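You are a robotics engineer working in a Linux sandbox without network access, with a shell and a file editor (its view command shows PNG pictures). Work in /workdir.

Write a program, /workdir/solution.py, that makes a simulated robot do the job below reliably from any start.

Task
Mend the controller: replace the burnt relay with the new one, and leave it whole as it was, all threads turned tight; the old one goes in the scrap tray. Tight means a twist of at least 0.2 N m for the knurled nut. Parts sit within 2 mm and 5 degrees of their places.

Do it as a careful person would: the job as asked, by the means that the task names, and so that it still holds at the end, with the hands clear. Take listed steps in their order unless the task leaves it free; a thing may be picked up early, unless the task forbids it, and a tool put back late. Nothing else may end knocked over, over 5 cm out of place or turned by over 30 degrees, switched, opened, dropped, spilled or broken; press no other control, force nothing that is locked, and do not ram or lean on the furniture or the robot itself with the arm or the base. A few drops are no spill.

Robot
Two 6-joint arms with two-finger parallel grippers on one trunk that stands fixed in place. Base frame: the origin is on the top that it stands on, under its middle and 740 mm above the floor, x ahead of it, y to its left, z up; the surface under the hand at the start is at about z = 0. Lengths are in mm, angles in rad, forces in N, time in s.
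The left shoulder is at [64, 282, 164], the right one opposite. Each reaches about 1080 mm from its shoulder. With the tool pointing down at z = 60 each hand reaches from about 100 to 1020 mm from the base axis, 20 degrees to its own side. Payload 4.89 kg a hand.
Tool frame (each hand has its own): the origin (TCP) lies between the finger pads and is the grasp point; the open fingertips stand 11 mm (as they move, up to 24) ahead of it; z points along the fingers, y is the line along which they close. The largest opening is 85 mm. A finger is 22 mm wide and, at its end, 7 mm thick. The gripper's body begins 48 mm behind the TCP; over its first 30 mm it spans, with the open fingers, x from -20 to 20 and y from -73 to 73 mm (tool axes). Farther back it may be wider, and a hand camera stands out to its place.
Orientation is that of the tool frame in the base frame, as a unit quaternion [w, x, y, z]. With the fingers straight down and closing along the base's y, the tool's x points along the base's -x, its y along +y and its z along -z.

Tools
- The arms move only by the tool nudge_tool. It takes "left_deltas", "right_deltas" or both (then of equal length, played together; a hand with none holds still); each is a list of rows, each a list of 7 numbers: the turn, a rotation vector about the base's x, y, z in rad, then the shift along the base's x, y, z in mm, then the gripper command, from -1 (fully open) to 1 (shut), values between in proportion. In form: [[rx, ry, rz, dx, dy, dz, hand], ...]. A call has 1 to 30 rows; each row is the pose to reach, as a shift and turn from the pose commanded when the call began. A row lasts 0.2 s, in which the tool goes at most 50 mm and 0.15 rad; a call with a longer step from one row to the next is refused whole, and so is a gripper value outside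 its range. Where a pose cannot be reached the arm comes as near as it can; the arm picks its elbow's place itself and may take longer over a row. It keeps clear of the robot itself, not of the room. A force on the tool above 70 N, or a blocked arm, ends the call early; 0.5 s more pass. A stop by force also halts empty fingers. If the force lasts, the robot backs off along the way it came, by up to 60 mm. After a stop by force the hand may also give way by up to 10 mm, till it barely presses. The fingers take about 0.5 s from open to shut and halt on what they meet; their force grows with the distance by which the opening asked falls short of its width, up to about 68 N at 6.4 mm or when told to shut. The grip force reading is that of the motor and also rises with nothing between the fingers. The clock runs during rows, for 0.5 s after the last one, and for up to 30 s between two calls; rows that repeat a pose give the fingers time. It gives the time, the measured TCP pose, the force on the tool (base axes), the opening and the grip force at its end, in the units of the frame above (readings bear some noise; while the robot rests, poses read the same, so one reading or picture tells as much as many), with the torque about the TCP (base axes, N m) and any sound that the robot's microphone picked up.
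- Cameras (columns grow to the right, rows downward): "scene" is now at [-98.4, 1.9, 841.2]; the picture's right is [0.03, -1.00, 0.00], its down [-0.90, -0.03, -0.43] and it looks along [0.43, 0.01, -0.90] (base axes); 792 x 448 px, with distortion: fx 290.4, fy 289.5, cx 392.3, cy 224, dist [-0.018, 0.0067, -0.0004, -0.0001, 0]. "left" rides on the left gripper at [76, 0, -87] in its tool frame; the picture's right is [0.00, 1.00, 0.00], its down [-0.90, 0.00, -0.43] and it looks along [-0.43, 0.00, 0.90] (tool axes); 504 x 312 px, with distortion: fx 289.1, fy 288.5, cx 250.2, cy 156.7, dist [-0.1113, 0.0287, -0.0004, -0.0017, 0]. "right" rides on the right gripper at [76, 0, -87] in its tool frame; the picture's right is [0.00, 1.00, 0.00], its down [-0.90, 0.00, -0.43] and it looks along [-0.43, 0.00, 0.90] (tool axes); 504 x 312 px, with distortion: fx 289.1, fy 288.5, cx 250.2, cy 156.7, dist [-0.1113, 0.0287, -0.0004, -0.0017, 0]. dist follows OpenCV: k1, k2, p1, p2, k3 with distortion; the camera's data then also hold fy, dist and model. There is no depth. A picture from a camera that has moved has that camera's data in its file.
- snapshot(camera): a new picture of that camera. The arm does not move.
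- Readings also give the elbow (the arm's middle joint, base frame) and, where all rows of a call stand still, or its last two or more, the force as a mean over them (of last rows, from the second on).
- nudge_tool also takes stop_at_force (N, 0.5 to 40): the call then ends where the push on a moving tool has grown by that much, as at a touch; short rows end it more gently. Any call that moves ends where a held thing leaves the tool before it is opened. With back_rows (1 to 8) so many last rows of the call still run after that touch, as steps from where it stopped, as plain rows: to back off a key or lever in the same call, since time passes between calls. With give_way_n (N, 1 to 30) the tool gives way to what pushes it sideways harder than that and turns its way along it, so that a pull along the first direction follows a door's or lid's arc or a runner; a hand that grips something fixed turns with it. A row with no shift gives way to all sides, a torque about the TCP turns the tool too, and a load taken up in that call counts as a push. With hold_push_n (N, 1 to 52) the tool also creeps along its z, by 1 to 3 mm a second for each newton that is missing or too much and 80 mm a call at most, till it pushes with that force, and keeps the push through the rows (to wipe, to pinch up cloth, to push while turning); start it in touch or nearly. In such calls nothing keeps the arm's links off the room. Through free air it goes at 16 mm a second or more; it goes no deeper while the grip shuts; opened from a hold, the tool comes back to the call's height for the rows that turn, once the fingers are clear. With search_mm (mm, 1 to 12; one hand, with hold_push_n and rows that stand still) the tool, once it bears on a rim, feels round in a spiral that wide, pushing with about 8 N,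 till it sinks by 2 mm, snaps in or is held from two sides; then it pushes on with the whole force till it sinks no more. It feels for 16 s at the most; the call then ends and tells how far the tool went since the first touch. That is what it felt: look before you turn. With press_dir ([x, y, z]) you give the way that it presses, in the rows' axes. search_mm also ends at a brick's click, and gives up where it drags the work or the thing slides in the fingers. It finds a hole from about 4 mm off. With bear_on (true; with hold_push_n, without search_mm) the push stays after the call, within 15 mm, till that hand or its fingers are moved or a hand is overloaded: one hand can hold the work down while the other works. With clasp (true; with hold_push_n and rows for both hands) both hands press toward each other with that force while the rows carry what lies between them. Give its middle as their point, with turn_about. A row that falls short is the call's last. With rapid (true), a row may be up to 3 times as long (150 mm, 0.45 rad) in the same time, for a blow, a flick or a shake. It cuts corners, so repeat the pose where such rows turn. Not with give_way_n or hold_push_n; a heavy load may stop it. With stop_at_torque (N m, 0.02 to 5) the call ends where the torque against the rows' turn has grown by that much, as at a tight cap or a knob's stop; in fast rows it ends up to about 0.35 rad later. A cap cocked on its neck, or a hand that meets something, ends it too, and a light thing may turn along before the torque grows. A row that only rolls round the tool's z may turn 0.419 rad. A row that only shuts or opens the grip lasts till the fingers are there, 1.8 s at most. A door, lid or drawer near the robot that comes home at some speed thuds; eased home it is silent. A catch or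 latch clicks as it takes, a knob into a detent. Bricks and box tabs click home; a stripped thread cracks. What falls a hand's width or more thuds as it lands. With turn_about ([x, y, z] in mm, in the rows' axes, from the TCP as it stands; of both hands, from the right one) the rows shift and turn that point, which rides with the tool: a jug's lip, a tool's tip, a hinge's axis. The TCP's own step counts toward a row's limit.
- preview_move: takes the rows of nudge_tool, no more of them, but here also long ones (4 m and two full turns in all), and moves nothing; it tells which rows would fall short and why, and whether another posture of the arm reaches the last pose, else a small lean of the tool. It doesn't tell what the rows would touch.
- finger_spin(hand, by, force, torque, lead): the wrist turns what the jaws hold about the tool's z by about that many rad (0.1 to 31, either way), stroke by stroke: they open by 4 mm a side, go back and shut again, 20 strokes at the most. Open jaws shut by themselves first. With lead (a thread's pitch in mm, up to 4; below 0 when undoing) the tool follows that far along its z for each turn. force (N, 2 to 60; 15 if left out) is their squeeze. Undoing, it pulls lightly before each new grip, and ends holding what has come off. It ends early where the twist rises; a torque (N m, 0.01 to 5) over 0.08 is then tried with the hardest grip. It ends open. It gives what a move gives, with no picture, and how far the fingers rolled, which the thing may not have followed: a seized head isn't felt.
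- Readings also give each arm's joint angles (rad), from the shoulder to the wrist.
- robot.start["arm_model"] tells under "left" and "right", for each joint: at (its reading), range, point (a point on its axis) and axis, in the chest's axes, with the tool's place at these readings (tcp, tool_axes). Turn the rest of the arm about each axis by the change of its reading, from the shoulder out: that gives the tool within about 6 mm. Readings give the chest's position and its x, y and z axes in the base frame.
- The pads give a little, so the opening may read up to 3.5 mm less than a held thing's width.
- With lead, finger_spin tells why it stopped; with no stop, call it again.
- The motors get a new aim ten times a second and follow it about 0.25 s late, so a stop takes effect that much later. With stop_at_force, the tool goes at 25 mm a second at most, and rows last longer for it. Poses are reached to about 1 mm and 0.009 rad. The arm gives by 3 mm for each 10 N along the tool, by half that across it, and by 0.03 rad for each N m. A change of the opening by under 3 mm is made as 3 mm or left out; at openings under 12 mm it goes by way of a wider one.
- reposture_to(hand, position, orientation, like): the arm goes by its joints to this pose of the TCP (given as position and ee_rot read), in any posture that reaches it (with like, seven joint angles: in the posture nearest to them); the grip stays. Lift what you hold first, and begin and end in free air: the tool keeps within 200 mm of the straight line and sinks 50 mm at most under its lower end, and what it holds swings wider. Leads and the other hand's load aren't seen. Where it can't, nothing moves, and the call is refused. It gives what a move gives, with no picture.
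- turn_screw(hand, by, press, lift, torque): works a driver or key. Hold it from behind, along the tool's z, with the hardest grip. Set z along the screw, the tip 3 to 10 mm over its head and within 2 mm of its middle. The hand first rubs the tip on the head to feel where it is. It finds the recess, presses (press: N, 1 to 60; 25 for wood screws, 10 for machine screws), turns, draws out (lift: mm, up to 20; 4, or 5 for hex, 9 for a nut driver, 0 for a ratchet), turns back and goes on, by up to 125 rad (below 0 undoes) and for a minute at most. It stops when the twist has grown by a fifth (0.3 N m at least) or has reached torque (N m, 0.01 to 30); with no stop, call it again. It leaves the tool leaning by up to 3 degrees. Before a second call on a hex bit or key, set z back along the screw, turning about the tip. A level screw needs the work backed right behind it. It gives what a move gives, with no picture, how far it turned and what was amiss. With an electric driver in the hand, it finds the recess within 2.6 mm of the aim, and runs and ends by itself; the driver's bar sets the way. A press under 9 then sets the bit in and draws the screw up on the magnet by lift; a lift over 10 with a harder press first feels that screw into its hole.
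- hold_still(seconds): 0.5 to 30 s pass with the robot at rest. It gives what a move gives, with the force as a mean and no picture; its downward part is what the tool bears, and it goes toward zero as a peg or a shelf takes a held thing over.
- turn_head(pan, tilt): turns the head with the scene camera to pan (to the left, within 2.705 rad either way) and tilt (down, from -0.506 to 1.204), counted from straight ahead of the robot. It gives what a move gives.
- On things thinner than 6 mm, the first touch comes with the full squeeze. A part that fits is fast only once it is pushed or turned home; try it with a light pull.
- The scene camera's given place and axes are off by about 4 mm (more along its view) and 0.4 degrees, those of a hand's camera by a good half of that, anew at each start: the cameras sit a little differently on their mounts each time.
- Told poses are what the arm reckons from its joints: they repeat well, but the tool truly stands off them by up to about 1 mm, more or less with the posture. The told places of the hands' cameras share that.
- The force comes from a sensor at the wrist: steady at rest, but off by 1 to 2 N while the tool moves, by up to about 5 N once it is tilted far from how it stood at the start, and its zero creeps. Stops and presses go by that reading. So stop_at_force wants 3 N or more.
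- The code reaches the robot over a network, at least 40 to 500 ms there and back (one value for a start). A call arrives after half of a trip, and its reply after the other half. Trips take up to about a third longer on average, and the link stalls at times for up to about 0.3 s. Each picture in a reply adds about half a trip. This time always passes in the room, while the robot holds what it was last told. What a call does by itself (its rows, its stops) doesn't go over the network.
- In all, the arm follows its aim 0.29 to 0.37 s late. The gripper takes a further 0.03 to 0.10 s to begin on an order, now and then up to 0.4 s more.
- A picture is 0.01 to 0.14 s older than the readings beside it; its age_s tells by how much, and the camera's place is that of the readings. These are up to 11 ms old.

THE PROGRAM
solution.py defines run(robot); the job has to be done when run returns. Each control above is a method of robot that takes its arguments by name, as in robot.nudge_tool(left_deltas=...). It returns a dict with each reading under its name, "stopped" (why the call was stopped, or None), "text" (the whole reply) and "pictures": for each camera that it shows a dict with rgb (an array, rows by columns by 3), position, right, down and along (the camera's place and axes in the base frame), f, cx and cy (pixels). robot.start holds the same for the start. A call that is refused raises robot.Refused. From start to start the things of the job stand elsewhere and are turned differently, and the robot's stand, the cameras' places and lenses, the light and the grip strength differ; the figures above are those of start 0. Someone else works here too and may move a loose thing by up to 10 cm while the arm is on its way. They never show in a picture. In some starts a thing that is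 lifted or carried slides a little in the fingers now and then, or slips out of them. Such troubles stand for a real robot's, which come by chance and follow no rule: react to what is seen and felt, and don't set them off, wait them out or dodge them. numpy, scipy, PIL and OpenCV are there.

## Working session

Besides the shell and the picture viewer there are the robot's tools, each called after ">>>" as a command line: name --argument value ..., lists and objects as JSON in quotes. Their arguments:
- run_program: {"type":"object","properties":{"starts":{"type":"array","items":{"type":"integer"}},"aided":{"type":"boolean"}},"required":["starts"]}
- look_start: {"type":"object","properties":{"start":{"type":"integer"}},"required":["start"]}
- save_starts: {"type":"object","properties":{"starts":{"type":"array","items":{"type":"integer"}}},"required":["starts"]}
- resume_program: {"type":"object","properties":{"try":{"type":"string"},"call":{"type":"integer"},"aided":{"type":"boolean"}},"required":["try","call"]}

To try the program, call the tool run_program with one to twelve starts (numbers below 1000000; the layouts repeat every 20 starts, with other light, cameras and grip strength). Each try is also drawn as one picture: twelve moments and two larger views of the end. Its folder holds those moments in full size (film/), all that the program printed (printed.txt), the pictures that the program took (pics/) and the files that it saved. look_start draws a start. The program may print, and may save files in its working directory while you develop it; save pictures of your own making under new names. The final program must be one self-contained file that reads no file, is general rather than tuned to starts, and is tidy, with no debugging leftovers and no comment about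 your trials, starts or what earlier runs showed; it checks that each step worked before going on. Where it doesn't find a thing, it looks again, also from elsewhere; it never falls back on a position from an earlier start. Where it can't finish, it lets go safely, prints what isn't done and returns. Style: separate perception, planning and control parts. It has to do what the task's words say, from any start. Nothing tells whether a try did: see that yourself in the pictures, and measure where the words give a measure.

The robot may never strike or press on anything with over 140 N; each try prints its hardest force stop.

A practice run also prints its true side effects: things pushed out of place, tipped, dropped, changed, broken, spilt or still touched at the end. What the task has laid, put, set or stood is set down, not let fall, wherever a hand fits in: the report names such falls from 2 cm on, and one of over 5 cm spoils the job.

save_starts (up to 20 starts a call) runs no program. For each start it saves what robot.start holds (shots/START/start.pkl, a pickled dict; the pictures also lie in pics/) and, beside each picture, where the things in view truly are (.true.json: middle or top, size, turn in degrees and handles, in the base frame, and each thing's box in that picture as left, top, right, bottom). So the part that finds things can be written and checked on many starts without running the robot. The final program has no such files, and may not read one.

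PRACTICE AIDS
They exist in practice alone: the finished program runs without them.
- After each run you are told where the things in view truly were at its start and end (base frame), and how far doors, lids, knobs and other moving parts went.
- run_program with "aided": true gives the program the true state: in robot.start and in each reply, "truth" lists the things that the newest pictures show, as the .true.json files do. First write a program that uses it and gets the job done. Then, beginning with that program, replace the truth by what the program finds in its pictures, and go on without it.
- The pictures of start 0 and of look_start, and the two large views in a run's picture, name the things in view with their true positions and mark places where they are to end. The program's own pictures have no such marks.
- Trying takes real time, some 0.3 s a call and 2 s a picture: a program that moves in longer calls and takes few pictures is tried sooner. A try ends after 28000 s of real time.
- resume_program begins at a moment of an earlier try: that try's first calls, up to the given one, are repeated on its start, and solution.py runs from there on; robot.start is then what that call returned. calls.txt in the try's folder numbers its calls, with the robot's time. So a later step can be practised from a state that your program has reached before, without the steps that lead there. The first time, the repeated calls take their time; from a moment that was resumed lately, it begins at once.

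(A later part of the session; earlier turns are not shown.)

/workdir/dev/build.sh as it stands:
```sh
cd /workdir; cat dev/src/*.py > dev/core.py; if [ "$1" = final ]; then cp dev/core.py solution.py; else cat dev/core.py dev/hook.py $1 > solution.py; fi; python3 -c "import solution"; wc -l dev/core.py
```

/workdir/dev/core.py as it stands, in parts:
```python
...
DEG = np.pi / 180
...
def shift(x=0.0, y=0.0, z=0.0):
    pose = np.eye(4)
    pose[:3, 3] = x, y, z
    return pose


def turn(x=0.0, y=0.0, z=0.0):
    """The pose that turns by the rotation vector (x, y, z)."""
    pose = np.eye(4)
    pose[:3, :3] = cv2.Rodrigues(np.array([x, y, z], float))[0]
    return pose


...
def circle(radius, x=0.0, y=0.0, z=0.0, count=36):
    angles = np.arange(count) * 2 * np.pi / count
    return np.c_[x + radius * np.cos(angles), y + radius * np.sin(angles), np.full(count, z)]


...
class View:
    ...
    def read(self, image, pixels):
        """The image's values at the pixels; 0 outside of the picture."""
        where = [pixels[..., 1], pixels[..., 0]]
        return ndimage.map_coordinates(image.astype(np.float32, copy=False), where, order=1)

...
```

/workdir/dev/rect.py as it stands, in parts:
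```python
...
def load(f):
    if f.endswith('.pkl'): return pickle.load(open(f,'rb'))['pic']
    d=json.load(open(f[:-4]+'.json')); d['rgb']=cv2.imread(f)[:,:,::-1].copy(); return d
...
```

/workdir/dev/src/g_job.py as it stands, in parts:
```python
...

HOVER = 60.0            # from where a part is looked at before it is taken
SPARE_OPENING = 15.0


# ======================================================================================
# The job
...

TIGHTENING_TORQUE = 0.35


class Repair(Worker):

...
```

```bash
cd /workdir && cat dev/src/c_view.py dev/src/d_find.py
```

```text
# ======================================================================================
# Perception
# ======================================================================================

EDGE_CONTRAST = 2.5
LEVEL = (8, 8, 0, 0, 0, 10 * DEG)       # the freedom of a part that rests on a known floor


class View:
    """A picture with its camera's pose, split into the colour classes that the job needs."""

    def __init__(self, picture, mount_error=None, tool=None, opening=None):
        camera = shift(*picture["position"])
        camera[:3, :3] = np.array([picture[key] for key in ("right", "down", "along")]).T
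        self.told_camera = camera
        self.camera = camera if mount_error is None else camera @ mount_error
        self.tool = tool
        self.focal = np.array([picture["f"], picture.get("fy", picture["f"])])
        self.middle = np.array([picture["cx"], picture["cy"]])
        self.distortion = np.array(picture.get("dist", np.zeros(5)), float)

        self.rgb = cv2.GaussianBlur(np.asarray(picture["rgb"], np.float32), (0, 0), 0.7)
        red, green, blue = cv2.split(self.rgb)
        hue, saturation, value = cv2.split(cv2.cvtColor(self.rgb, cv2.COLOR_RGB2HSV))
        self.channels = {"light": (red + 2 * green + blue) / 4, "red": red, "warm": red - blue,
                         "green": green - 1.5 * red, "gold": (red + green) / 2 - blue}
        self.clear = np.ones(hue.shape, bool) if tool is None else ~self._fingers(opening)
        self.mat = self.clear & (abs(hue - 152) < 24) & (saturation > 0.33) & (value > 35)
        self.red = self.clear & (abs(hue - 180) > 164) & (saturation > 0.55) & (value > 45)
        self.yellow = self.clear & (abs(hue - 43) < 19) & (saturation > 0.45) & (value > 50)
        self.blue = self.clear & (abs(hue - 225) < 20) & (saturation > 0.45) & (value > 45)
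        self.gold = self.yellow | self.clear & (red > 235) & (green > 215)
        dim = value < (1.05 * np.median(value[self.mat]) if self.mat.any() else 150)
        self.grey = self.clear & dim & ~(self.mat | self.red | self.yellow | self.blue)

    def project(self, points, camera=None):
        """The pixels (column, row) of points given in the base frame."""
        local = carried(inv(self.camera if camera is None else camera), points)
        depth = np.maximum(local[..., 2], 1.0)
        x, y = np.clip(local[..., 0] / depth, -2, 2), np.clip(local[..., 1] / depth, -2, 2)
        k1, k2, p1, p2, k3 = self.distortion
        r = x * x + y * y
        radial = 1 + r * (k1 + r * (k2 + r * k3))
        bent = np.stack([x * radial + 2 * p1 * x * y + p2 * (r + 2 * x * x),
                         y * radial + 2 * p2 * x * y + p1 * (r + 2 * y * y)], axis=-1)
        return bent * self.focal + self.middle

    def rays(self, pixels):
        bent = (np.reshape(pixels, (-1, 1, 2)) - self.middle) / self.focal
        flat = cv2.undistortPoints(bent, np.eye(3), self.distortion)[:, 0]
        rays = np.c_[flat, np.ones(len(flat))] @ self.camera[:3, :3].T
        return rays / length(rays)[:, None]

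    def on_level(self, pixels, height):
        """Where the pixels' rays meet the level plane at that height."""
        rays, eye = self.rays(pixels), place_of(self.camera)
        return eye + rays * (height - eye[2]) / np.minimum(rays[:, 2:], -0.05)

    def read(self, image, pixels):
        """The image's values at the pixels; 0 outside of the picture."""
        where = [pixels[..., 1], pixels[..., 0]]
        return ndimage.map_coordinates(image.astype(np.float32, copy=False), where, order=1)

    def share(self, mask, points):
        """Which share of the points in clear view falls on the mask."""
        pixels = self.project(points)
        return self.read(mask, pixels).sum() / max(self.read(self.clear, pixels).sum(), 1.0)

    def _fingers(self, opening):
        mask = np.zeros(self.rgb.shape[:2], np.uint8)
        half, tip = opening / 2, fingertip(opening)
        finger = np.r_[corners((-12, 12), (half - 1, half + 12), [tip + 1]),
                       corners((-15, 15), (half - 1, half + 32), [tip - 48])]
        links = corners((-20, 20), (half - 1, 80), (tip - 48, -48))
        for part, side in itertools.product((finger, links), (-1, 1)):
            pixels = self.project(carried(self.tool, part * [1, side, 1]))
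            cv2.fillConvexPoly(mask, cv2.convexHull(pixels.round().astype(np.int32)), 1)
        return cv2.dilate(mask, np.ones((5, 5), np.uint8)) > 0


def match_edges(view, outline, pose, reach):
    """Seek the picture's edges up to `reach` pixels from an outline that is laid over it.

    Gives the matched points of the outline, their normals and the found pixels, and how many
    points were in view.
    """
    local = carried(inv(view.camera) @ pose, outline.points)
    flat = (local[:, :2] / np.maximum(local[:, 2:], 20.0) * view.focal).astype(np.float32)
    ring = cv2.convexHull(flat, returnPoints=False)[:, 0]
    counts = np.clip(length(flat[np.roll(ring, -1)] - flat[ring]) / 4, 1, 24).astype(int)
    side = np.repeat(np.arange(len(ring)), counts)
    first, last = outline.points[ring[side]], outline.points[np.roll(ring, -1)[side]]
    points = first + (last - first) * np.concatenate([(np.arange(n) + 0.5) / n for n in counts])[:, None]

    pixels = view.project(carried(pose, points))
    along = view.project(carried(pose, points + 0.01 * (last - first))) - pixels
    normals = np.c_[along[:, 1], -along[:, 0]] / (length(along)[:, None] + 1e-12)
    offsets = np.arange(-reach - 1.0, reach + 1.25, 0.5)
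    lines = pixels[:, None] + offsets[None, :, None] * normals[:, None]
    clear = view.read(view.clear, lines) > 0.99
    if outline.channel:
        profile = view.read(view.channels[outline.channel], lines)
        fall = profile[:, :-2] - profile[:, 2:]
    else:
        profile = np.stack([view.read(plane, lines) for plane in cv2.split(view.rgb)], axis=-1)
        fall = length(profile[:, :-2] - profile[:, 2:]) / 1.5
    fall = fall * (clear[:, :-2] & clear[:, 2:])
    before, at, after = fall[:, :-2], fall[:, 1:-1], fall[:, 2:]
    peaks = np.where((at >= before) & (at > after) & (at > EDGE_CONTRAST), at, 0)
    best = np.argmax(np.sqrt(peaks) / (1 + (offsets[2:-2] / reach) ** 2), axis=1)
    before, at, after, peak = (a[np.arange(len(best)), best] for a in (before, at, after, peaks))
    offset = offsets[2:-2][best] + 0.25 * (after - before) / np.maximum(2 * at - before - after, 1e-6)

    seen = clear[:, len(offsets) // 2] & (points[:, 2] > outline.lowest)
    if outline.facing is not None:
        to_eye = place_of(inv(pose) @ view.camera) - points
        seen &= to_eye @ outline.facing > 0.15 * length(to_eye)
    good = seen & (peak > 0)
    return points[good], normals[good], (pixels + offset[:, None] * normals)[good], seen.sum()


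def match_all(views, outlines, pose, reach):
    matches, seen = [], 0
    for view in views:
        *found, counts = zip(*(match_edges(view, outline, pose, reach) for outline in outlines))
        matches.append((view, *map(np.concatenate, found)))
        seen += sum(counts)
    return matches, seen


def edge_misses(matches, pose, camera_change=np.eye(4)):
    return np.concatenate([
        ((view.project(carried(pose, points), view.camera @ camera_change) - found) * normals).sum(1)
        for view, points, normals, found in matches])


def small_pose(step):
    return shift(*step[:3]) @ turn(*step[3:])


def robust_step(misses, doubt, scale):
    """The step that makes the misses least; `doubt` is how large each entry may well be."""
    doubt = np.asarray(doubt, float)
    start = misses(0 * doubt)
    slopes = np.array([(misses(1e-3 * row) - start) * 1e3 if row.any() else 0 * start
                       for row in np.diag(doubt)]).T
    step = np.zeros(len(doubt))
    for _ in range(8):
        weighted = slopes.T / (1 + ((start + slopes @ step) / scale) ** 2) / scale ** 2
        step = -np.linalg.solve(weighted @ slopes + np.eye(len(doubt)), weighted @ start)
    return step * doubt


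def fit(views, outlines, guess, doubt, axes=np.eye(4), reaches=(10, 6, 3, 2, 1.5)):
    """Move the guess till its outlines lie on the pictures' edges.

    `doubt` gives the freedom along and about `axes`. Returns the pose and the share of the
    outlines' visible length that found an edge.
    """
    pose = guess
    for reach in reaches:
        matches, seen = match_all(views, outlines, pose, reach)
        frame = moved_to(axes, place_of(pose))
        rest = inv(frame) @ pose
        step = robust_step(lambda s: edge_misses(matches, frame @ small_pose(s) @ rest), doubt, reach / 3)
        pose = frame @ small_pose(step) @ rest
    return pose, (abs(edge_misses(matches, pose)) < 1.0).sum() / max(seen, 12)


def fit_camera_mount(views, outlines, pose):
    """How the camera truly sits on the hand, from views of one level part from several sides."""
    doubt = [*LEVEL, 3, 3, 3, 0.4 * DEG, 0.4 * DEG, 0.4 * DEG]
    error = np.eye(4)
    for chosen, reach in zip([outlines[:1]] * 3 + [outlines] * 3, (12, 8, 4, 2, 1.5, 1.5)):
        matches, seen = match_all(views, chosen, pose, reach)
        step = robust_step(lambda s: edge_misses(matches, pose @ small_pose(s[:6]), small_pose(s[6:])),
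                           doubt, reach / 3)
        pose, error = pose @ small_pose(step[:6]), error @ small_pose(step[6:])
        for view in views:
            view.camera = view.told_camera @ error
    return error, pose, (abs(edge_misses(matches, pose)) < 1.0).sum() / max(seen, 12)


def plan_view(view, image, middle, radius, cell):
    """The image as seen from straight above, on the level through `middle`; [i, j] is x, y."""
    steps = np.arange(-radius, radius + cell / 2, cell)
    points = middle + np.stack(np.meshgrid(steps, steps, [0.0], indexing="ij"), axis=-1)[:, :, 0]
    return view.read(image, view.project(points)), points


def sightings(view, colour, size, middle, radius, most=4):
    """Poses on the level through `middle` at which a patch of that colour and size shows."""
    cell = max(min(size) / 14, radius / 200)
    patch, points = plan_view(view, getattr(view, colour), middle, radius + max(size) / 2, cell)
    clear, _ = plan_view(view, view.clear, middle, radius + max(size) / 2, cell)
    patch += 0.5 * (1 - clear)
    half = int(np.hypot(*size) / 2 / cell) + 5
    x, y = np.mgrid[-half:half + 1, -half:half + 1] * cell
    yaws = np.arange(0, np.pi / 2 if size[0] == size[1] else np.pi, min(size) / max(size) / 6 + 2 * DEG)
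    scores = []
    for yaw in yaws:
        outside = np.maximum(abs(x * np.cos(yaw) + y * np.sin(yaw)) - size[0] / 2,
                             abs(y * np.cos(yaw) - x * np.sin(yaw)) - size[1] / 2) / cell
        inner, ring = outside < -0.5, abs(outside - 2) < 1.5
        scores.append(cv2.filter2D(patch, -1, (inner / inner.sum() - 0.5 * ring / ring.sum()).astype(np.float32)))
    best, best_yaw = np.max(scores, axis=0), yaws[np.argmax(scores, axis=0)]
    best[length(points - middle) > radius] = 0
    poses = []
    while len(poses) < most and best.max() > 0.55:
        peak = np.unravel_index(best.argmax(), best.shape)
        poses.append(shift(*points[peak]) @ turn(z=best_yaw[peak]))
        best[length(points - points[peak]) < 0.6 * max(size)] = 0
    return poses


def find_controller(view):
    """The closed controller's rough pose: two gold nuts on a dark lid, with the mat around it."""
    labels, count = ndimage.label(view.gold)
    middles = ndimage.center_of_mass(view.gold, labels, range(1, count + 1))
    spots = [view.on_level(middle[::-1], NUT_SEAT + 7)[0]
             for middle, area in zip(middles, np.bincount(labels.ravel())[1:]) if area > 15]
    best, best_score = None, 1.2
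    for right, left in itertools.combinations(sorted(spots, key=lambda spot: spot[1]), 2):
        misfit = abs(length(left - right) - 2 * STUD_Y)
        if misfit < 10:
            pose = shift(*(right + left)[:2] / 2) @ turn(z=bearing(left - right) - np.pi / 2)
            lid = view.share(view.grey, carried(pose, corners((-32, 32), range(-75, 76, 15), [71])))
            score = lid + view.share(view.mat, carried(pose, circle(150))) - misfit / 40
            if score > best_score:
                best, best_score = pose, score
    return best


def find_level(view, part, near, radius, floor=0.0):
    """Likely poses of a part that rests the right way up on a floor, with their edge shares."""
    top = floor + part.legs + part.size[2]
    found = []
    for guess in sightings(view, part.colour, part.size[:2], np.array([*near[:2], top]), radius):
        pose, _ = fit([view], part.outlines[:1], guess @ shift(z=-part.size[2] / 2), LEVEL, reaches=(14, 8, 4, 2))
        found.append(fit([view], part.outlines, pose, LEVEL, reaches=(3, 1.5, 1.5)))
    return found


def label_match(view, pose):
    """How much the relay's top looks like its label, 40A, written along the relay's -y."""
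    label = np.zeros((112, 112), np.uint8)
    for stroke in ([(32, 72), (32, 40), (14, 64), (38, 64)], [(72, 72), (85, 40), (98, 72)], [(76, 64), (94, 64)]):
        cv2.polylines(label, [np.array(stroke)], False, 255, 6)
    cv2.ellipse(label, (54, 56), (9, 16), 0, 0, 360, 255, 6)
    label = cv2.GaussianBlur(label, (0, 0), 2.5)[6:-6:2, 6:-6:2]
    row, column = np.mgrid[6:106:2, 6:106:2]
    points = np.stack([14 - row / 4, 14 - column / 4, 13 + 0 * row], axis=-1)
    top = view.read(view.channels["light"], view.project(carried(pose, points)))
    return np.corrcoef(top.ravel() + 1e-6 * row.ravel(), label.ravel())[0, 1]


def pin_match(view, pose):
    """How plainly gold pins show where this pose has them; two of the four may be hidden."""
    gold = view.channels["gold"]
    pins = view.read(gold, view.project(carried(pose, PINS))).reshape(4, -1).mean(axis=1)
    around = view.read(gold, view.project(place_of(pose) + circle(26)))
    return (np.sort(pins)[-2] + pins.mean() - 2 * np.median(around)) / 80


def find_relay(view, part, near, radius, floor=0.0):
    """Likely poses of a relay on a floor, on whichever face it rests, with their edge shares."""
    found = []
    for top in sightings(view, part.colour, (28, 28), np.array([*near[:2], floor + 28]), radius):
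        cube, share = fit([view], part.outlines, top @ shift(z=-14), LEVEL, reaches=(10, 6, 3))
        if share < 0.4:
            continue
        options = []
        for quarter, (tilt, roll) in itertools.product(range(4), ((0, 0), (1, 0), (1, 1), (2, 0))):
            attitude = cube @ turn(z=quarter * np.pi / 2) @ turn(x=tilt * np.pi / 2) @ turn(z=roll * np.pi / 2)
            height = part.resting(attitude, 0, 0, floor)[2, 3]
            pose = moved_to(attitude, view.on_level(view.project(place_of(cube)), height)[0])
            pose, _ = fit([view], part.outlines[:1], pose, LEVEL, reaches=(3,))
            options.append((pin_match(view, pose) if tilt else 3 * (label_match(view, pose) - 0.3), pose))
        evidence, pose = max(options, key=lambda option: option[0])
        pose, share = fit([view], part.outlines, pose, LEVEL, reaches=(3, 2, 1.5))
        found.append((pose, share if evidence > 0.25 else share / 2))
    return found


def hints(view, part, near, radius):
    """Places on the mat where a far view shows something of the part's colour and size."""
    tops = sightings(view, part.colour, part.size[:2], np.array([*near[:2], part.size[2]]), radius, most=60)
    around = [view.share(view.mat, carried(top, circle(max(part.size) / 2 + 22))) for top in tops]
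    return [place_of(tops[n]) for n in np.argsort(around)[::-1][:3] if around[n] > 0.6]


def find(view, part, near, radius, floor=0.0, possible=lambda pose: True):
    """The part's pose within `radius` of `near`, or None."""
    found = (find_relay if part.legs else find_level)(view, part, near, radius, floor)
    found = [(share, pose) for pose, share in found if share > 0.62 and possible(pose)]
    if not found:
        return None
    pose = max(found, key=lambda entry: entry[0])[1]
    if part.legs or part.pose is None:
        return pose
    return min((pose, pose @ turn(z=np.pi)), key=lambda twin: gap(twin, part.pose)[1])


def find_in_hand(view, part, expected):
    """The held part's pose in the tool frame, or None. It may have slid from where expected."""
    guess = view.tool @ expected
    firm, firm_share = fit([view], part.outlines, guess, (3, 0, 0, 0, 0, 0), view.tool, (6, 3, 1.5))
    slid, slid_share = firm, 0.0
    for step in corners((0, -5, 5), (0, 5), (0, -10 * DEG, 10 * DEG)):
        pose = view.tool @ shift(step[0], 0, step[1]) @ about((0, 0, 18), turn(y=step[2])) @ expected
        pose, share = fit([view], part.outlines, pose, (5, 0, 5, 0, 8 * DEG, 0), view.tool, (8, 5, 3, 2, 1.5))
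        if share > slid_share:
            slid, slid_share = pose, share
        if slid_share > 0.85:
            break
    distance, angle = gap(firm, slid)
    if firm_share > slid_share - 0.05 or (distance < 1.5 and angle < 1.5 * DEG):
        slid = firm
    return inv(view.tool) @ slid if max(firm_share, slid_share) > 0.55 else None


def relay_tops(view, controller):
    """The colour (red less blue) of the relays' tops: their warmest patch and their mean."""
    face = corners(range(-10, 11), range(-10, 11), [RELAY_SEAT + 13])
    warmth = [view.read(view.channels["warm"], view.project(carried(controller, face + [0, y, 0])))
              for y in SOCKET_YS]
    return np.percentile(warmth, 90, axis=1), np.mean(warmth, axis=1)
```

```bash
cd /workdir && cat dev/src/e_plan.py dev/src/f_control.py dev/hook.py; sed -n 328,338p dev/src/g_job.py
```

```text
# ======================================================================================
# Planning
# ======================================================================================

class Arm:
    """What an arm's build implies for a pose of its tool."""

    def __init__(self, model):
        points, axes = np.array(model["point"]), np.array(model["axis"])
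        tcp, along = np.array(model["tcp"]), np.array(model["tool_axes"])[2]
        self.foot = points[0, :2]
        self.hand_length = (tcp - points[5]) @ along
        self.offset = (tcp - self.hand_length * along - points[0]) @ axes[1]
        self.roll_limit = model["range"][6][1] - 0.17

    def wrist(self, tool):
        """The wrist's middle, the way from there to the forearm's end and the arm's side."""
        middle = place_of(tool) - self.hand_length * tool[:3, 2]
        out = middle[:2] - self.foot
        heading = bearing(out) - np.arcsin(np.clip(self.offset / length(out), -1, 1))
        side = np.array([-np.sin(heading), np.cos(heading), 0.0])
        back = np.cross(side, tool[:3, 2])
        return middle, back / length(back), -np.sign(self.offset) * side

    def roll(self, tool):
        """The angle of the last joint, counted anticlockwise as seen from behind the tool."""
        back = self.wrist(tool)[1]
        return np.arctan2(back @ tool[:3, 1], back @ tool[:3, 0])

    def between(self, start, end, step, turn_step):
        """Poses on the straight way, turning the way round that the last joint allows."""
        way = place_of(end) - place_of(start)
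        lean = swing(start[:3, 2], end[:3, 2])
        unrolled = moved_to(turn(*lean) @ start, place_of(end))
        twist = self.roll(start) + wrapped(self.roll(unrolled) - self.roll(start)) - self.roll(end)
        count = int(max(length(way) / step, np.hypot(length(lean), twist) / turn_step)) + 1
        return [moved_to(turn(*lean * t) @ start @ turn(z=twist * t), place_of(start) + way * t)
                for t in np.arange(1, count + 1) / count]

    def suits(self, tool):
        """Whether the pose is well within reach and keeps the wrist off the robot's mast."""
        middle = self.wrist(tool)[0][:2]
        return (275 < length(middle - self.foot) < 790 and length(middle) > 165
                and abs(self.roll(tool)) <= self.roll_limit + 0.02)

    def bulk(self, tool, opening):
        """Points that fill the hand and the wrist."""
        half, tip = opening / 2, fingertip(opening)
        jaw = filled([((-11, 11), (half, half + 11), (tip - 38, tip)),
                      ((-14, 14), (half, half + 30), (tip - 70, tip - 44))])
        middle, back, side = self.wrist(tool)
        joints = [JOINT + middle + 100 * back + aside * side for aside in (0, 127)]
        return np.concatenate([carried(tool, np.r_[jaw, jaw * [1, -1, 1], HAND_BODY]), *joints])


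def filled(boxes, spacing=18):
    return np.concatenate([corners(*(np.linspace(a, b, int((b - a) / spacing) + 2) for a, b in box))
                           for box in boxes])


HAND_BODY = filled([((-20, 20), (-73, 73), (-78, -48)), ((-36, 36), (-36, 36), (-290, -95)),
                    ((-57, -32), (-18, 18), (-120, -81)), ((32, 96), (-21, 21), (-113, -81))])
JOINT = filled([((-50, 50), (-50, 50), (-50, 50))], 40)
TALLEST = 280.0


class Bench:
    """A height map of the bench: what pictures have not shown to be bare mat counts as occupied."""

    CELL = 5.0
    CORNER = np.array([-150.0, -700.0])

    def __init__(self, parts):
        self.cells = self.CORNER + self.CELL * np.moveaxis(np.mgrid[:200, :300], 0, -1)
        self.unknown = np.full(self.cells.shape[:2], TALLEST)
        self.parts = parts
        self.controller = None

    def carve(self, view):
        """Nothing stands where the mat shows through."""
        mat = view.mat.astype(np.float32)
        for level in np.r_[0:100:8, 100:TALLEST:20]:
            higher = self.unknown > level
            points = np.c_[self.cells[higher], np.full(higher.sum(), level)]
            self.unknown[higher] = np.where(view.read(mat, view.project(points)) > 0.5, level, self.unknown[higher])

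    def explain(self, pose, box, margin):
        """Forget the unknown bulk around something that is now known."""
        (x0, x1), (y0, y1), (z0, z1) = box
        wider = (x0 - margin, x1 + margin), (y0 - margin, y1 + margin), (z0 - margin, z1 + margin)
        self.unknown[self._footprint(pose, wider)] = 0

    def _index(self, points):
        index = np.round((np.asarray(points)[..., :2] - self.CORNER) / self.CELL).astype(int)
        return tuple(np.moveaxis(np.clip(index, 0, np.array(self.unknown.shape) - 1), -1, 0))

    def _footprint(self, pose, box):
        rows, columns = self._index(carried(pose, corners(*box)))
        mask = np.zeros(self.unknown.shape, np.uint8)
        return cv2.fillConvexPoly(mask, cv2.convexHull(np.c_[columns, rows].astype(np.int32)), 1) > 0

    def heights(self, without=None):
        heights = ndimage.median_filter(self.unknown, 3)
        solids = [(part.pose, box) for part in self.parts if part is not without and part.pose is not None
                  for box in part.boxes()]
        if self.controller is not None:
            solids += [(self.controller, box) for box in OPEN_CONTROLLER]
        for pose, box in solids:
            heights = np.maximum(heights, self._footprint(pose, box) * carried(pose, corners(*box))[:, 2].max())
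        return ndimage.maximum_filter(heights, 3)

    def intrusion(self, heights, points, margin):
        """How deep the points reach into what stands on the bench, or nearer to it than the margin."""
        below = heights[self._index(points)]
        return max(0.0, (below + np.where(below > 0, margin, 0) - points[:, 2]).max())

    def open_at(self, pose):
        """Whether a part could lie here, rather than be printed on something that stands here."""
        return np.median(self.unknown[self._index(place_of(pose) + circle(45))]) < 20

    def free_places(self, part, attitudes, near):
        """Poses in which the part can be set on the bare mat, the handiest first."""
        taken = (self.heights(part) > 0) | self._footprint(self.controller, HELPER_ROOM)
        room = ndimage.distance_transform_edt(~taken) * self.CELL
        spots = self.cells[::4, ::4][room[::4, ::4] > 25]
        places = []
        for cost, attitude in attitudes:
            origin = part.resting(attitude, 0, 0)
            outline = carried(origin, filled([part.box()], 30))[:, :2]
            clearance = room[self._index(spots[:, None] + outline)].min(axis=1)
            costs = cost + length(spots - near[:2]) + 8 * np.maximum(40 - clearance, 0)
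            places += [(c, shift(*spot) @ origin) for c, spot in zip(costs[clearance > 12], spots[clearance > 12])]
        return cheapest_first(places)

    def route(self, arm, start, goal, opening, load=None, load_pose=None):
        """Way points that lead up, across and down, as low as is safe."""
        heights = ndimage.maximum_filter(self.heights(load), 5)
        across = [kept_off_the_robot(arm, pose) for pose in arm.between(start, goal, 40, 0.28)[:-1]]
        best = None
        for level in np.arange(max(start[2, 3], goal[2, 3]), 400, 15):
            way = [shift(z=level - pose[2, 3]) @ pose for pose in (start, *across, goal)]
            points = [arm.bulk(pose, opening) for pose in way]
            if load:
                points += [carried(pose @ load_pose, filled([load.box()])) for pose in way]
            cost = 20 * self.intrusion(heights, np.concatenate(points), 12) + level
            if best is None or cost < best[0]:
                best = cost, way
            if cost == level:
                break
        return (best[1] if best else across) + [goal]


HELPER_ROOM = (-75, 75), (-200, 0), (0, 1)      # beside the controller, kept free for the second hand


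def cheapest_first(options):
    return [option for _, option in sorted(options, key=lambda entry: entry[0])]


def kept_off_the_robot(arm, tool):
    for middle, radius in ((np.zeros(2), 175), (arm.foot, 285)):
        out = arm.wrist(tool)[0][:2] - middle
        tool = shift(*out * max(radius / length(out) - 1, 0)) @ tool
    return tool


def grasp_pose(part, closing, approach):
    tool = np.eye(4)
    tool[:3, :3] = np.c_[np.cross(closing, approach), closing, approach]
    tool[:3, 3] = carried(part.pose, (0, 0, part.handle)) + approach * (part.bite - fingertip(part.width))
    return tool


def grasps_from_above(part, axes=None, leans=(0,)):
    """Grasps with their costs, closing along those of the part's axes that lie about level."""
    grasps = []
    for axis, sign, lean in itertools.product(part.grip_axes if axes is None else axes, (1, -1), leans):
        closing = sign * part.pose[:3, :3] @ axis
        if abs(closing[2]) < 0.6:
            down = closing * closing[2] - UP
            approach = turn(*closing * lean)[:3, :3] @ down / length(down)
            grasps.append((200 * np.arccos(-approach[2].clip(-1, 1)), grasp_pose(part, closing, approach)))
    return grasps


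def any_grasps(part):
    return grasps_from_above(part, leans=np.array([0, 20, -20, 35, -35]) * DEG)


def plugging_grasps(relay):
    """Grasps of a standing relay that keep the fingers out of the gaps to its neighbours."""
    return grasps_from_above(relay, axes=[(1, 0, 0)])


def tipping_grasps(relay):
    """Grasps half way between the relay's top and the face that is to come up next."""
    faces = [relay.pose[:3, 2]] if relay.pose[2, 2] > -0.7 else [*relay.pose[:3, :2].T, *-relay.pose[:3, :2].T]
    return [(0, shift(z=2) @ grasp_pose(relay, np.cross(UP, face), -(UP + face) / np.sqrt(2)) @ shift(z=1.5))
            for face in faces]


def yawed(attitude, count=12, cost=40):
    """The attitude turned about the upright in even steps, with costs for turning."""
    return [(cost * abs(wrapped(yaw)), turn(z=yaw) @ attitude) for yaw in np.arange(count) * 2 * np.pi / count]


def levelled(attitude):
    """The nearest attitude in which a face of the part is level."""
    axes = np.r_[attitude[:3, :3].T, -attitude[:3, :3].T]
    return turn(*swing(axes[axes[:, 2].argmax()], UP)) @ attitude


def lookouts(place, height=170):
    """Tool poses, with costs, from which the hand's camera has a clear view of the place."""
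    return [(2 * abs(x) + abs(y), shift(place[0], place[1], height) @ attitude @ shift(x, y))
            for _, attitude in yawed(DOWN) for x, y, _ in corners((0, -60, 60), (0, -70, 70, -140, 140), [0])]


# ======================================================================================
# Control
# ======================================================================================

ROW_TIME = 0.2


class Link:
    """Passes calls to the robot and keeps its newest readings."""

    def __init__(self, robot):
        self.robot = robot
        self.reply = robot.start
        self.hands = [Hand(self, side) for side in ("left", "right")]

    def call(self, name, **arguments):
        try:
            self.reply = getattr(self.robot, name)(**arguments)
        except self.robot.Refused as refusal:
            raise Trouble(f"the robot refused a move: {refusal}") from None
        fell_short = "out of reach" in self.reply["text"]
        if self.reply["stopped"] or fell_short or name != "nudge_tool":
            for hand in self.hands:
                hand.aim = hand.pose
        for hand in self.hands:
            hand.check_load()
        if fell_short:
            raise Trouble("a pose was out of reach")
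        return self.reply["stopped"]

    def heard(self, sound):
        return any(line.startswith("heard") and sound in line for line in self.reply["text"].splitlines())

    def picture(self, camera):
        return self.robot.snapshot(camera=camera)["pictures"][camera]


class Hand:
    """One arm with its gripper and camera."""

    def __init__(self, link, side):
        self.link, self.side = link, side
        self.arm = Arm(link.reply["arm_model"][side])
        self.aim = self.pose                # the pose last asked for
        self.asked_opening = 85.0
        self.mount_error = np.eye(4)        # of the camera
        self.load = None                    # the part held,
        self.load_pose = None               # its pose in the tool frame
        self.load_width = None              # and the opening that it keeps

    def reading(self, name):
        return np.array(self.link.reply[f"{self.side}_{name}"], float)

    @property
    def pose(self):
        pose = shift(*self.reading("position"))
        pose[:3, :3] = Rotation.from_quat(np.roll(self.reading("ee_rot"), -1)).as_matrix()
        return pose

    @property
    def force(self):
        return self.reading("wrist_force")

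    @property
    def opening(self):
        return float(self.reading("gripper_width"))

    def look(self):
        return View(self.link.picture(self.side), self.mount_error, self.pose, self.opening)

    def check_load(self):
        if self.load and self.opening < self.load_width - 3:
            part, self.load = self.load, None
            part.pose, part.fitted, part.fallen = self.pose @ self.load_pose, False, True
            raise Trouble(f"the {part.name} slipped out of the fingers")

    def _rows(self, poses):
        grip = float(np.clip(1 - 2 * self.asked_opening / 85, -1, 1))
        return [[*map(float, turn_of(pose @ inv(self.aim))),
                 *map(float, place_of(pose) - place_of(self.aim)), grip] for pose in poses]

    def reaches(self, poses):
        """Whether the robot finds that it can go through these poses; nothing moves."""
        route = [self.aim]
        for pose in poses:
            route += self.arm.between(route[-1], pose, 250, 1.2)
        try:
            reply = self.link.robot.preview_move(**{f"{self.side}_deltas": self._rows(route[1:][-30:])})
        except self.link.robot.Refused:
            return False
        return "fall short" not in reply["text"]

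    def play(self, poses, **options):
        """Go through closely spaced poses. Gives the reason if the robot stops early."""
        while poses:
            batch = list(itertools.takewhile(lambda pose: gap(self.aim, pose)[1] < 2.9, poses[:30]))
            rows, poses, self.aim = self._rows(batch), poses[len(batch):], batch[-1]
            stopped = self.link.call("nudge_tool", **{f"{self.side}_deltas": rows}, **options)
            if stopped:
                return stopped
        return None

    def move(self, *targets, speed=200, rest=0, **options):
        """Go straight from target to target. Gives the reason if the robot stops early."""
        poses = [self.aim]
        for target in targets:
            if target is targets[-1] or not np.allclose(target, poses[-1]):
                poses += self.arm.between(poses[-1], target, speed * ROW_TIME, 0.145)
        return self.play(poses[1:] + poses[-1:] * rest, **options)

    def go(self, *targets, **options):
        """A move through free air."""
        stopped = self.move(*targets, **options)
        if stopped:
            raise Trouble(f"a move was stopped: {stopped}")

    def settle(self, target, speed=60):
        """Go to the target and take out what the arm is left short of it."""
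        self.go(target, speed=speed, rest=1)
        for _ in range(3):
            distance, angle = gap(self.pose, target)
            if distance < 0.3 and angle < 0.22 * DEG:
                break
            self.aim = self.pose
            self.go(target, rest=1)

    def set_opening(self, opening):
        self.asked_opening = opening
        self.move(self.aim)

    def roll(self, angle, rise=0.0, then=(), axis=None, **options):
        """Turn about the upright through `axis` while rising, then go to the further heights."""
        start = self.aim
        count = int(abs(angle) / 0.41) + 1
        steps = [(angle * n / count, rise * n / count) for n in range(1, count + 1)]
        steps += [(angle, rise + extra) for extra in then]
        axis = place_of(start) if axis is None else axis
        poses = [shift(z=z) @ about(axis, turn(z=a)) @ start for a, z in steps]
        rows = [[0.0, 0.0, float(a), *row[3:]] for (a, _), row in zip(steps, self._rows(poses))]
        self.aim = poses[-1]
        return self.link.call("nudge_tool", **{f"{self.side}_deltas": rows}, **options)




# ---------------- dev hook ----------------
import pickle as _pk, sys as _sys, traceback as _tb, time as _time
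np.set_printoptions(precision=1,suppress=True,linewidth=250)
_S=dict(n=0,f=None,truth=None,k=0,job=None)
def _log(*a): print(*a,file=_S['f'],flush=True)
def _who():
    f=_sys._getframe(2); o=[]
    while f:
        if f.f_code.co_name not in('call','play','move','go','<genexpr>','<lambda>','attempt','run','_call','_pic','w') and f.f_globals is globals(): o.append(f.f_code.co_name)
        f=f.f_back
    return '<'.join(o[:3])
def _P(T): return 'None' if T is None else '%s r%s'%(place_of(T),turn_of(T)/DEG)
_call0=Link.call
def _call(self,name,**a):
    try: return _call0(self,name,**a)
    finally:
        r=self.reply; h=self.hands[0 if 'left_deltas' in a or a.get('hand')=='left' else 1]
        ex=[l for l in r['text'].split('\n') if not l.startswith(('time','left_','right_','chest','head pan')) and 'joints allow' not in l]
        _log('C %.1f'%r['time'],_who(),h.side[0],place_of(h.pose),'e',place_of(h.pose)-place_of(h.aim),'F',h.force,'w',h.opening,' | '.join(ex)[:130])
Link.call=_call
_pic0=Link.picture
def _pic(self,camera):
    r=self.robot.snapshot(camera=camera); _S['k']+=1; _S['truth']=r.get('truth')
    h=self.hands[0 if camera!='right' else 1]; pic=r['pictures'][camera]
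    _pk.dump(dict(pic={**pic,'rgb':None},png=cv2.imencode('.png',np.asarray(pic['rgb']))[1],tool=None if camera=='scene' else h.pose,opening=h.opening,err=None if camera=='scene' else h.mount_error,truth=r.get('truth'),who=_who(),load=h.load and h.load.name,load_pose=h.load_pose,controller=_S['job'].bench.controller,parts=[(p.name,p.pose,p.fitted,p.fallen) for p in _S['job'].bench.parts]),open('v%03d.pkl'%_S['k'],'wb'))
    _log('P v%03d'%_S['k'],camera,_who())
    tr=[t for t in r.get('truth') or [] if t['name'] not in('capacitor','heat sink','parts bin','leaflet','tray')]
    for t in tr:
        s=' '.join(str(v) for k,v in t.items() if k not in('size','box','boxes'))
        if s not in _S.setdefault('seen',set()): _S['seen'].add(s); _log('   T',s)
    return pic
Link.picture=_pic
def _wrap(name,fmt):
    f=globals()[name]
    def w(*a,**k):
        r=f(*a,**k); s=fmt(a,r)
        if s: _log('  ',name,s)
        return r
    globals()[name]=w
_wrap('find',lambda a,r:a[1].name+' '+_P(r))
_wrap('find_in_hand',lambda a,r:a[1].name+' was '+_P(DOWN@a[2])+' now '+_P(None if r is None else DOWN@r))
_wrap('fit',lambda a,r:(_sys._getframe(2).f_code.co_name not in('find_relay','find_level','find_fallen','<listcomp>','<genexpr>')) and '%s %s %.2f'%(_sys._getframe(2).f_code.co_name,_P(r[0]),r[1]))
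_wrap('fit_camera_mount',lambda a,r:'%s %s %.2f'%(_P(r[0]),_P(r[1]),r[2]))
_wrap('relay_tops',lambda a,r:str(r))
_att0=attempt
def attempt(job,step):
    _S['job']=job; _log('STEP',getattr(step,'func',step).__name__,job.link.reply['time'],'cpu %.0f'%_time.process_time()); return _att0(job,step)
_T0=Trouble.__init__
def _ti(self,*a): _log('TROUBLE',*a); _T0(self,*a)
Trouble.__init__=_ti
_run0=run
def run(robot):
    _S['f']=open('log.txt','w'); _run0(robot)
    _pk.dump(_S['job'].bench.unknown,open('map.pkl','wb'))
        """Of these poses, the one that the left wrist has to turn least for."""
        arm = self.left.arm
        return min(tools, key=lambda tool: abs(arm.roll(tool) - arm.roll(self.left.aim)) + 9 * (not arm.suits(tool)))

    def refine(self, view, part, pose):
        pose, share = fit([view], part.outlines, pose, LEVEL, reaches=(4, 3, 2, 1.5))
        if share < 0.55:
            raise Trouble(f"the {part.name} is not where it should be")
        part.pose = pose

    # ---- the nuts
```

```bash
cd /workdir && python3 - <<'E'
p='dev/src/g_job.py'; s=open(p).read()
old='''HOVER = 60.0            # from where a part is looked at before it is taken
SPARE_OPENING = 15.0


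'''
s=s.replace(old,'')
s=old+s
s=s.replace('''TIGHTENING_TORQUE = 0.35
''','''TIGHTENING_TORQUE = 0.35
NUDGES = [np.eye(4), *(shift(*step) for step in circle(0.9, count=6)), turn(z=0.7 * DEG), turn(z=-0.7 * DEG),
          *(shift(*step) for step in circle(1.8, count=8))]
''')
open(p,'w').write(s)
E
bash dev/build.sh; python3 -m pyflakes dev/core.py 2>&1 | head
```

```text
1550 dev/core.py
python3.13: No module named pyflakes
```

>>> run_program --starts '[0,1,3,4]' --aided true

```text
start 0: the program ran to its end; ended at 379 s after 234 calls; force stops 0; side effects: none; picture: runs/020_start0/film.png
truly, at the start (base frame, mm): finned lid middle [270.0, 60.0, 56.0], turned -90.0 degrees; new relay middle [154.0, 68.0, 14.0], turned -125.0 degrees; knurled nut middle [270.0, 132.0, 78.0], turned -90.0 degrees; knurled nut middle [270.0, -12.0, 78.0], turned -90.0 degrees; scrap tray top [254.0, -179.0, 4.0], turned -62.0 degrees; parts bin middle [590.0, -305.0, 35.0], turned -91.0 degrees; heat sink middle [560.0, -306.0, 14.0], turned -91.0 degrees; heat sink middle [619.0, -305.0, 14.0], turned -92.0 degrees; leaflet middle [525.0, 173.0, 133.0], turned -89.0 degrees; capacitor middle [545.0, -428.0, 23.0], turned -88.0 degrees; capacitor middle [588.0, -428.0, 23.0], turned -87.0 degrees; parts bin middle [590.0, -450.0, 35.0], turned -88.0 degrees; capacitor middle [547.0, -474.0, 23.0], turned -90.0 degrees; scrap tray middle [254.0, -179.0, 11.0], turned -62.0 degrees; capacitor middle [590.0, -473.0, 23.0], turned -88.0 degrees; controller base middle [270.0, 60.0, 44.0], turned -90.0 degrees
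truly, at the end (base frame, mm): finned lid middle [270.0, 59.0, 56.0], turned -90.0 degrees; new relay middle [154.0, 68.0, 14.0], turned -125.0 degrees; knurled nut middle [371.0, 81.0, 7.0], turned -61.0 degrees; knurled nut middle [-130.0, 160.0, 7.0], turned 4.0 degrees; scrap tray top [254.0, -179.0, 4.0], turned -62.0 degrees; scrap tray middle [254.0, -179.0, 11.0], turned -62.0 degrees; heat sink middle [560.0, -306.0, 14.0], turned -91.0 degrees; controller base middle [270.0, 60.0, 44.0], turned -90.0 degrees; parts bin middle [590.0, -305.0, 35.0], turned -91.0 degrees; heat sink middle [619.0, -305.0, 14.0], turned -92.0 degrees; leaflet middle [525.0, 173.0, 133.0], turned -89.0 degrees; capacitor middle [547.0, -474.0, 23.0], turned -90.0 degrees; capacitor middle [545.0, -428.0, 23.0], turned -88.0 degrees; capacitor middle [590.0, -473.0, 23.0], turned -88.0 degrees; capacitor middle [588.0, -428.0, 23.0], turned -87.0 degrees; parts bin middle [590.0, -450.0, 35.0], turned -88.0 degrees
Trying again: the lid slipped out of the fingers.
Giving up: the lid cannot be found. Not done: take off the lid; take off the bar; put the burnt relay in the tray; plug in the new relay; put the bar back; put the lid back; screw a nut tight; screw a nut tight; check the work.

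start 1: the program ran to its end; ended at 367 s after 172 calls; force stops 0; side effects: cu bar is still touched; picture: runs/020_start1/film.png
truly, at the start (base frame, mm): finned lid middle [270.0, 60.0, 56.0], turned -90.0 degrees; new relay middle [393.0, -4.0, 14.0], turned 10.0 degrees; knurled nut middle [270.0, 132.0, 78.0], turned -90.0 degrees; knurled nut middle [270.0, -12.0, 78.0], turned -90.0 degrees; scrap tray top [298.0, -183.0, 4.0], turned -66.0 degrees; leaflet middle [547.0, 73.0, 133.0], turned -88.0 degrees; heat sink middle [560.0, -306.0, 14.0], turned -91.0 degrees; parts bin middle [590.0, -305.0, 35.0], turned -91.0 degrees; heat sink middle [619.0, -305.0, 14.0], turned -92.0 degrees; capacitor middle [545.0, -428.0, 23.0], turned -88.0 degrees; capacitor middle [588.0, -429.0, 23.0], turned -87.0 degrees; scrap tray middle [298.0, -183.0, 11.0], turned -66.0 degrees; parts bin middle [590.0, -450.0, 35.0], turned -88.0 degrees; capacitor middle [547.0, -474.0, 23.0], turned -90.0 degrees; capacitor middle [590.0, -474.0, 23.0], turned -88.0 degrees; controller base middle [270.0, 60.0, 44.0], turned -90.0 degrees
truly, at the end (base frame, mm): hold-down bar middle [170.0, 123.0, 149.0], turned -89.0 degrees; finned lid middle [-130.0, 161.0, 34.0], turned -180.0 degrees; timer relay middle [270.0, 104.0, 41.0], turned -90.0 degrees; new relay middle [393.0, -4.0, 14.0], turned 10.0 degrees; pump relay middle [270.0, 16.0, 41.0], turned -90.0 degrees; knurled nut middle [390.0, 100.0, 7.0], turned -60.0 degrees; burnt relay middle [270.0, 60.0, 41.0], turned -90.0 degrees; scrap tray top [298.0, -183.0, 4.0], turned -66.0 degrees; controller base middle [270.0, 60.0, 44.0], turned -90.0 degrees; capacitor middle [547.0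, -474.0, 23.0], turned -90.0 degrees; capacitor middle [545.0, -428.0, 23.0], turned -88.0 degrees; scrap tray middle [298.0, -183.0, 11.0], turned -66.0 degrees; capacitor middle [590.0, -474.0, 23.0], turned -88.0 degrees; parts bin middle [590.0, -450.0, 35.0], turned -88.0 degrees; capacitor middle [588.0, -429.0, 23.0], turned -87.0 degrees; leaflet middle [547.0, 73.0, 133.0], turned -88.0 degrees
Trying again: the bar met something above its place.
Trying again: there is no room to set the bar down.
Trying again: there is no room to set the bar down.
Trying again: there is no room to set the bar down.
Trying again: there is no room to set the bar down.
Trying again: there is no room to set the bar down.
Trying again: there is no room to set the bar down.
Giving up: there is no room to set the bar down. Not done: take off the bar; put the burnt relay in the tray; plug in the new relay; put the bar back; put the lid back; screw a nut tight; screw a nut tight; check the work.

start 3: the program ran to its end; ended at 524 s after 280 calls; force stops 3, the hardest at 79 N; side effects: cu case is still touched; picture: runs/020_start3/film.png
truly, at the start (base frame, mm): finned lid middle [320.0, 110.0, 56.0], turned -90.0 degrees; new relay middle [428.0, 80.0, 14.0], turned -179.0 degrees; knurled nut middle [320.0, 182.0, 78.0], turned -90.0 degrees; knurled nut middle [320.0, 38.0, 78.0], turned -90.0 degrees; scrap tray top [392.0, -162.0, 4.0], turned -115.0 degrees; leaflet middle [596.0, 182.0, 133.0], turned -85.0 degrees; heat sink middle [610.0, -256.0, 14.0], turned -91.0 degrees; parts bin middle [640.0, -255.0, 35.0], turned -91.0 degrees; heat sink middle [669.0, -255.0, 14.0], turned -92.0 degrees; scrap tray middle [392.0, -162.0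, 11.0], turned -115.0 degrees; capacitor middle [595.0, -378.0, 23.0], turned -88.0 degrees; capacitor middle [638.0, -378.0, 23.0], turned -87.0 degrees; parts bin middle [640.0, -400.0, 35.0], turned -88.0 degrees; capacitor middle [597.0, -424.0, 23.0], turned -90.0 degrees; capacitor middle [640.0, -423.0, 23.0], turned -88.0 degrees
truly, at the end (base frame, mm): hold-down bar middle [374.0, 257.0, 5.0], turned -30.0 degrees; finned lid middle [610.0, 560.0, 34.0], turned -150.0 degrees; timer relay middle [320.0, 154.0, 41.0], turned -90.0 degrees; new relay middle [428.0, 80.0, 14.0], turned -179.0 degrees; pump relay middle [320.0, 66.0, 41.0], turned -90.0 degrees; knurled nut middle [190.0, 99.0, 7.0], turned 6.0 degrees; knurled nut middle [190.0, -86.0, 7.0], turned 30.0 degrees; burnt relay middle [320.0, 110.0, 41.0], turned -90.0 degrees; scrap tray top [392.0, -162.0, 4.0], turned -115.0 degrees; controller base middle [320.0, 110.0, 44.0], turned -90.0 degrees; leaflet middle [596.0, 182.0, 133.0], turned -85.0 degrees; scrap tray middle [392.0, -162.0, 11.0], turned -115.0 degrees
Trying again: the fingers met something beside the burnt relay.
Trying again: the fingers met something beside the burnt relay.
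Trying again: a move was stopped: stopped in row 4 (left hand): the force on the tool passed its limit at 70 N (the readings are from after the stop) (hand on the other arm); the commanded pose is now the measured one.
Trying again: the fingers met something beside the burnt relay.
Trying again: a move was stopped: stopped in row 5 (right hand): the force on the tool passed its limit at 74 N (the readings are from after the stop); the commanded pose is now the measured one.
Trying again: the fingers met something beside the burnt relay.
Trying again: a move was stopped: stopped in row 5 (left hand): the force on the tool passed its limit at 79 N (the readings are from after the stop); the commanded pose is now the measured one.
Giving up: the fingers met something beside the burnt relay. Not done: put the burnt relay in the tray; plug in the new relay; put the bar back; put the lid back; screw a nut tight; screw a nut tight; check the work.

start 4: the program ran to its end; ended at 573 s after 286 calls; force stops 3, the hardest at 83 N; side effects: cu case is still touched; picture: runs/020_start4/film.png
truly, at the start (base frame, mm): finned lid middle [320.0, 110.0, 56.0], turned -90.0 degrees; new relay middle [471.0, 261.0, 14.0], turned 28.0 degrees; knurled nut middle [320.0, 182.0, 78.0], turned -90.0 degrees; knurled nut middle [320.0, 38.0, 78.0], turned -90.0 degrees; scrap tray top [333.0, -191.0, 4.0], turned -71.0 degrees; leaflet middle [640.0, 214.0, 133.0], turned -88.0 degrees; heat sink middle [610.0, -256.0, 14.0], turned -91.0 degrees; parts bin middle [640.0, -255.0, 35.0], turned -91.0 degrees; heat sink middle [669.0, -255.0, 14.0], turned -92.0 degrees; scrap tray middle [333.0, -191.0, 11.0], turned -71.0 degrees; capacitor middle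 [595.0, -378.0, 23.0], turned -88.0 degrees; capacitor middle [638.0, -379.0, 23.0], turned -87.0 degrees; parts bin middle [640.0, -400.0, 35.0], turned -88.0 degrees; capacitor middle [597.0, -424.0, 23.0], turned -90.0 degrees; controller base middle [320.0, 110.0, 44.0], turned -90.0 degrees; capacitor middle [640.0, -424.0, 23.0], turned -88.0 degrees
truly, at the end (base frame, mm): hold-down bar middle [190.0, 105.0, 5.0], turned -90.0 degrees; finned lid middle [470.0, -101.0, 34.0], turned -90.0 degrees; timer relay middle [320.0, 154.0, 41.0], turned -90.0 degrees; new relay middle [471.0, 261.0, 14.0], turned 28.0 degrees; pump relay middle [320.0, 66.0, 41.0], turned -90.0 degrees; knurled nut middle [450.0, 181.0, 7.0], turned 66.0 degrees; knurled nut middle [451.0, 40.0, 7.0], turned 56.0 degrees; burnt relay middle [320.0, 110.0, 41.0], turned -90.0 degrees; controller base middle [320.0, 110.0, 44.0], turned -90.0 degrees; scrap tray middle [333.0, -191.0, 11.0], turned -71.0 degrees; leaflet middle [640.0, 214.0, 133.0], turned -88.0 degrees
Trying again: the fingers met something beside the burnt relay.
Trying again: a move was stopped: stopped in row 4 (right hand): the force on the tool passed its limit at 73 N (the readings are from after the stop) (hand on the other arm); the commanded pose is now the measured one.
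Trying again: the fingers met something beside the burnt relay.
Trying again: a move was stopped: stopped in row 4 (right hand): the force on the tool passed its limit at 83 N (the readings are from after the stop); the commanded pose is now the measured one.
Trying again: the fingers met something beside the burnt relay.
Trying again: a move was stopped: stopped in row 4 (right hand): the force on the tool passed its limit at 82 N (the readings are from after the stop) (hand on the other arm); the commanded pose is now the measured one.
Trying again: the fingers met something beside the burnt relay.
Giving up: the fingers met something beside the burnt relay. Not done: put the burnt relay in the tray; plug in the new relay; put the bar back; put the lid back; screw a nut tight; screw a nut tight; check the work.
```

```bash
cd /workdir && cat > dev/L <<'E'
#!/bin/bash
# usage: L run_start pattern before after [nth]
f=/workdir/runs/$1/log.txt; n=$(grep -n -E "$2" $f | sed -n "${5:-1}p" | cut -d: -f1)
sed -n "$((n-$3>0?n-$3:1)),$((n+$4))p" $f | grep -v -E "^   T ${KEEP:+zzzz}" | sed -E 's/ +/ /g; s/\[ /[/g; s/ \]/]/g; s/\(the readings.*//' | cut -c1-${W:-170}
E
chmod +x dev/L; grep STEP runs/020_start4/log.txt; KEEP=1 dev/L 020_start0 TROUBLE 14 8; cat > dev/showmap.py <<'E'
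import pickle,sys,numpy as np,cv2
ims=[]
for r in sys.argv[1:]:
    m=pickle.load(open(f'/workdir/runs/{r}/map.pkl','rb'))
    im=cv2.applyColorMap((np.sqrt(m/280)*255).astype(np.uint8),cv2.COLORMAP_JET)[::-1,::-1]
    ims.append(cv2.resize(im,None,fx=1.5,fy=1.5,interpolation=0))
cv2.imwrite('/workdir/dev/out.png',np.vstack([np.hstack(ims[i:i+2]) for i in range(0,len(ims),2)]))
E
python3 dev/showmap.py 020_start0 020_start1 020_start3 020_start4
```

```text
STEP survey 0.0 cpu 0
STEP search 29.6 cpu 1
STEP take_off_nut 39.5 cpu 2
STEP take_off_nut 151.7 cpu 2
STEP take_off 270.2 cpu 2
STEP take_off 298.1 cpu 3
STEP scrap_burnt_relay 322.7 cpu 3
C 270.2 set_down<set_aside<take_off_nut l [-130.3 159.1 26.1] e [0. 0. 0.] F [-0.1 -1. 0.1] w 25.5 stopped in row 6 (left hand): the force on the tool changed by as much 
C 271.4 set_opening<release<set_down l [-130.3 159.1 26.1] e [0. 0. 0.] F [0.3 -0.7 0.5] w 38.0 
C 272.8 release<set_down<set_aside l [-130.2 159.9 86.1] e [-0.3 0.5 0.] F [0. -0.1 -0.2] w 38.0 
STEP take_off 272.8 cpu 4
C 277.5 travel<take_off l [271.1 59.7 156.9] e [0.3 0.5 0.] F [0. -0.2 0.2] w 51.3 
P v013 left look<look<take_off
 T knurled nut [-130.0, 160.0, 7.0] 4.0 0 [0.0, 14.0]
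 fit refine [271. 59.2 46.5] r[0. 0. 0.1] 1.00
C 279.2 settle<take_off l [270.7 59.7 116.2] e [-0.3 0.5 -0.7] F [-0.3 -0.2 0.7] w 51.3 
C 280.5 settle<take_off l [271.8 59. 117.] e [0.8 -0.2 0.1] F [-0.7 0. -0.1] w 51.3 
C 281.7 settle<take_off l [270.7 59.9 117.1] e [-0.3 0.7 0.2] F [-0.3 -0.6 0.1] w 51.3 
C 283.0 settle<take_off l [270.8 58.6 116.8] e [-0.2 -0.6 -0.1] F [0.1 -0.5 -0.1] w 51.3 
C 284.7 take_off l [270.8 58.9 96.9] e [-0.2 -0.3 0.] F [0.2 0.1 0.1] w 51.3 
C 286.6 set_opening<close_on<take_off l [270.8 58.9 97.] e [-0.2 -0.3 0.1] F [-0.3 0.2 0.8] w 36.0 
TROUBLE the lid slipped out of the fingers
C 289.5 lift<take_off l [270.6 59.1 152.3] e [0. 0. 0.] F [-0.5 -0.3 0.1] w 0.0 stopped in row 13 (left hand): the held thing left the tool; the commanded pose is now the
C 290.5 back_off l [270.7 59. 152.4] e [0.1 -0.1 0.1] F [-0.7 -0.5 -0.2] w 0.0 
C 292.4 travel<look_over<search l [270.6 58.8 169.7] e [-0. -0.6 -0.3] F [-0.1 -0.8 -0.2] w 85.3 
P v014 left look<look<look_over
 T hold-down bar [270.0, 60.0, 63.0] -90.0 0 [58.0, 68.0]
 T finned lid [270.0, 59.0, 56.0] -90.0 0 [22.0, 89.0]
 find lid None
C 297.6 travel<rest<overview l [429.7 520.1 349.9] e [-0.3 0.1 -0.1] F [0. -0.2 -0.2] w 85.3 
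```

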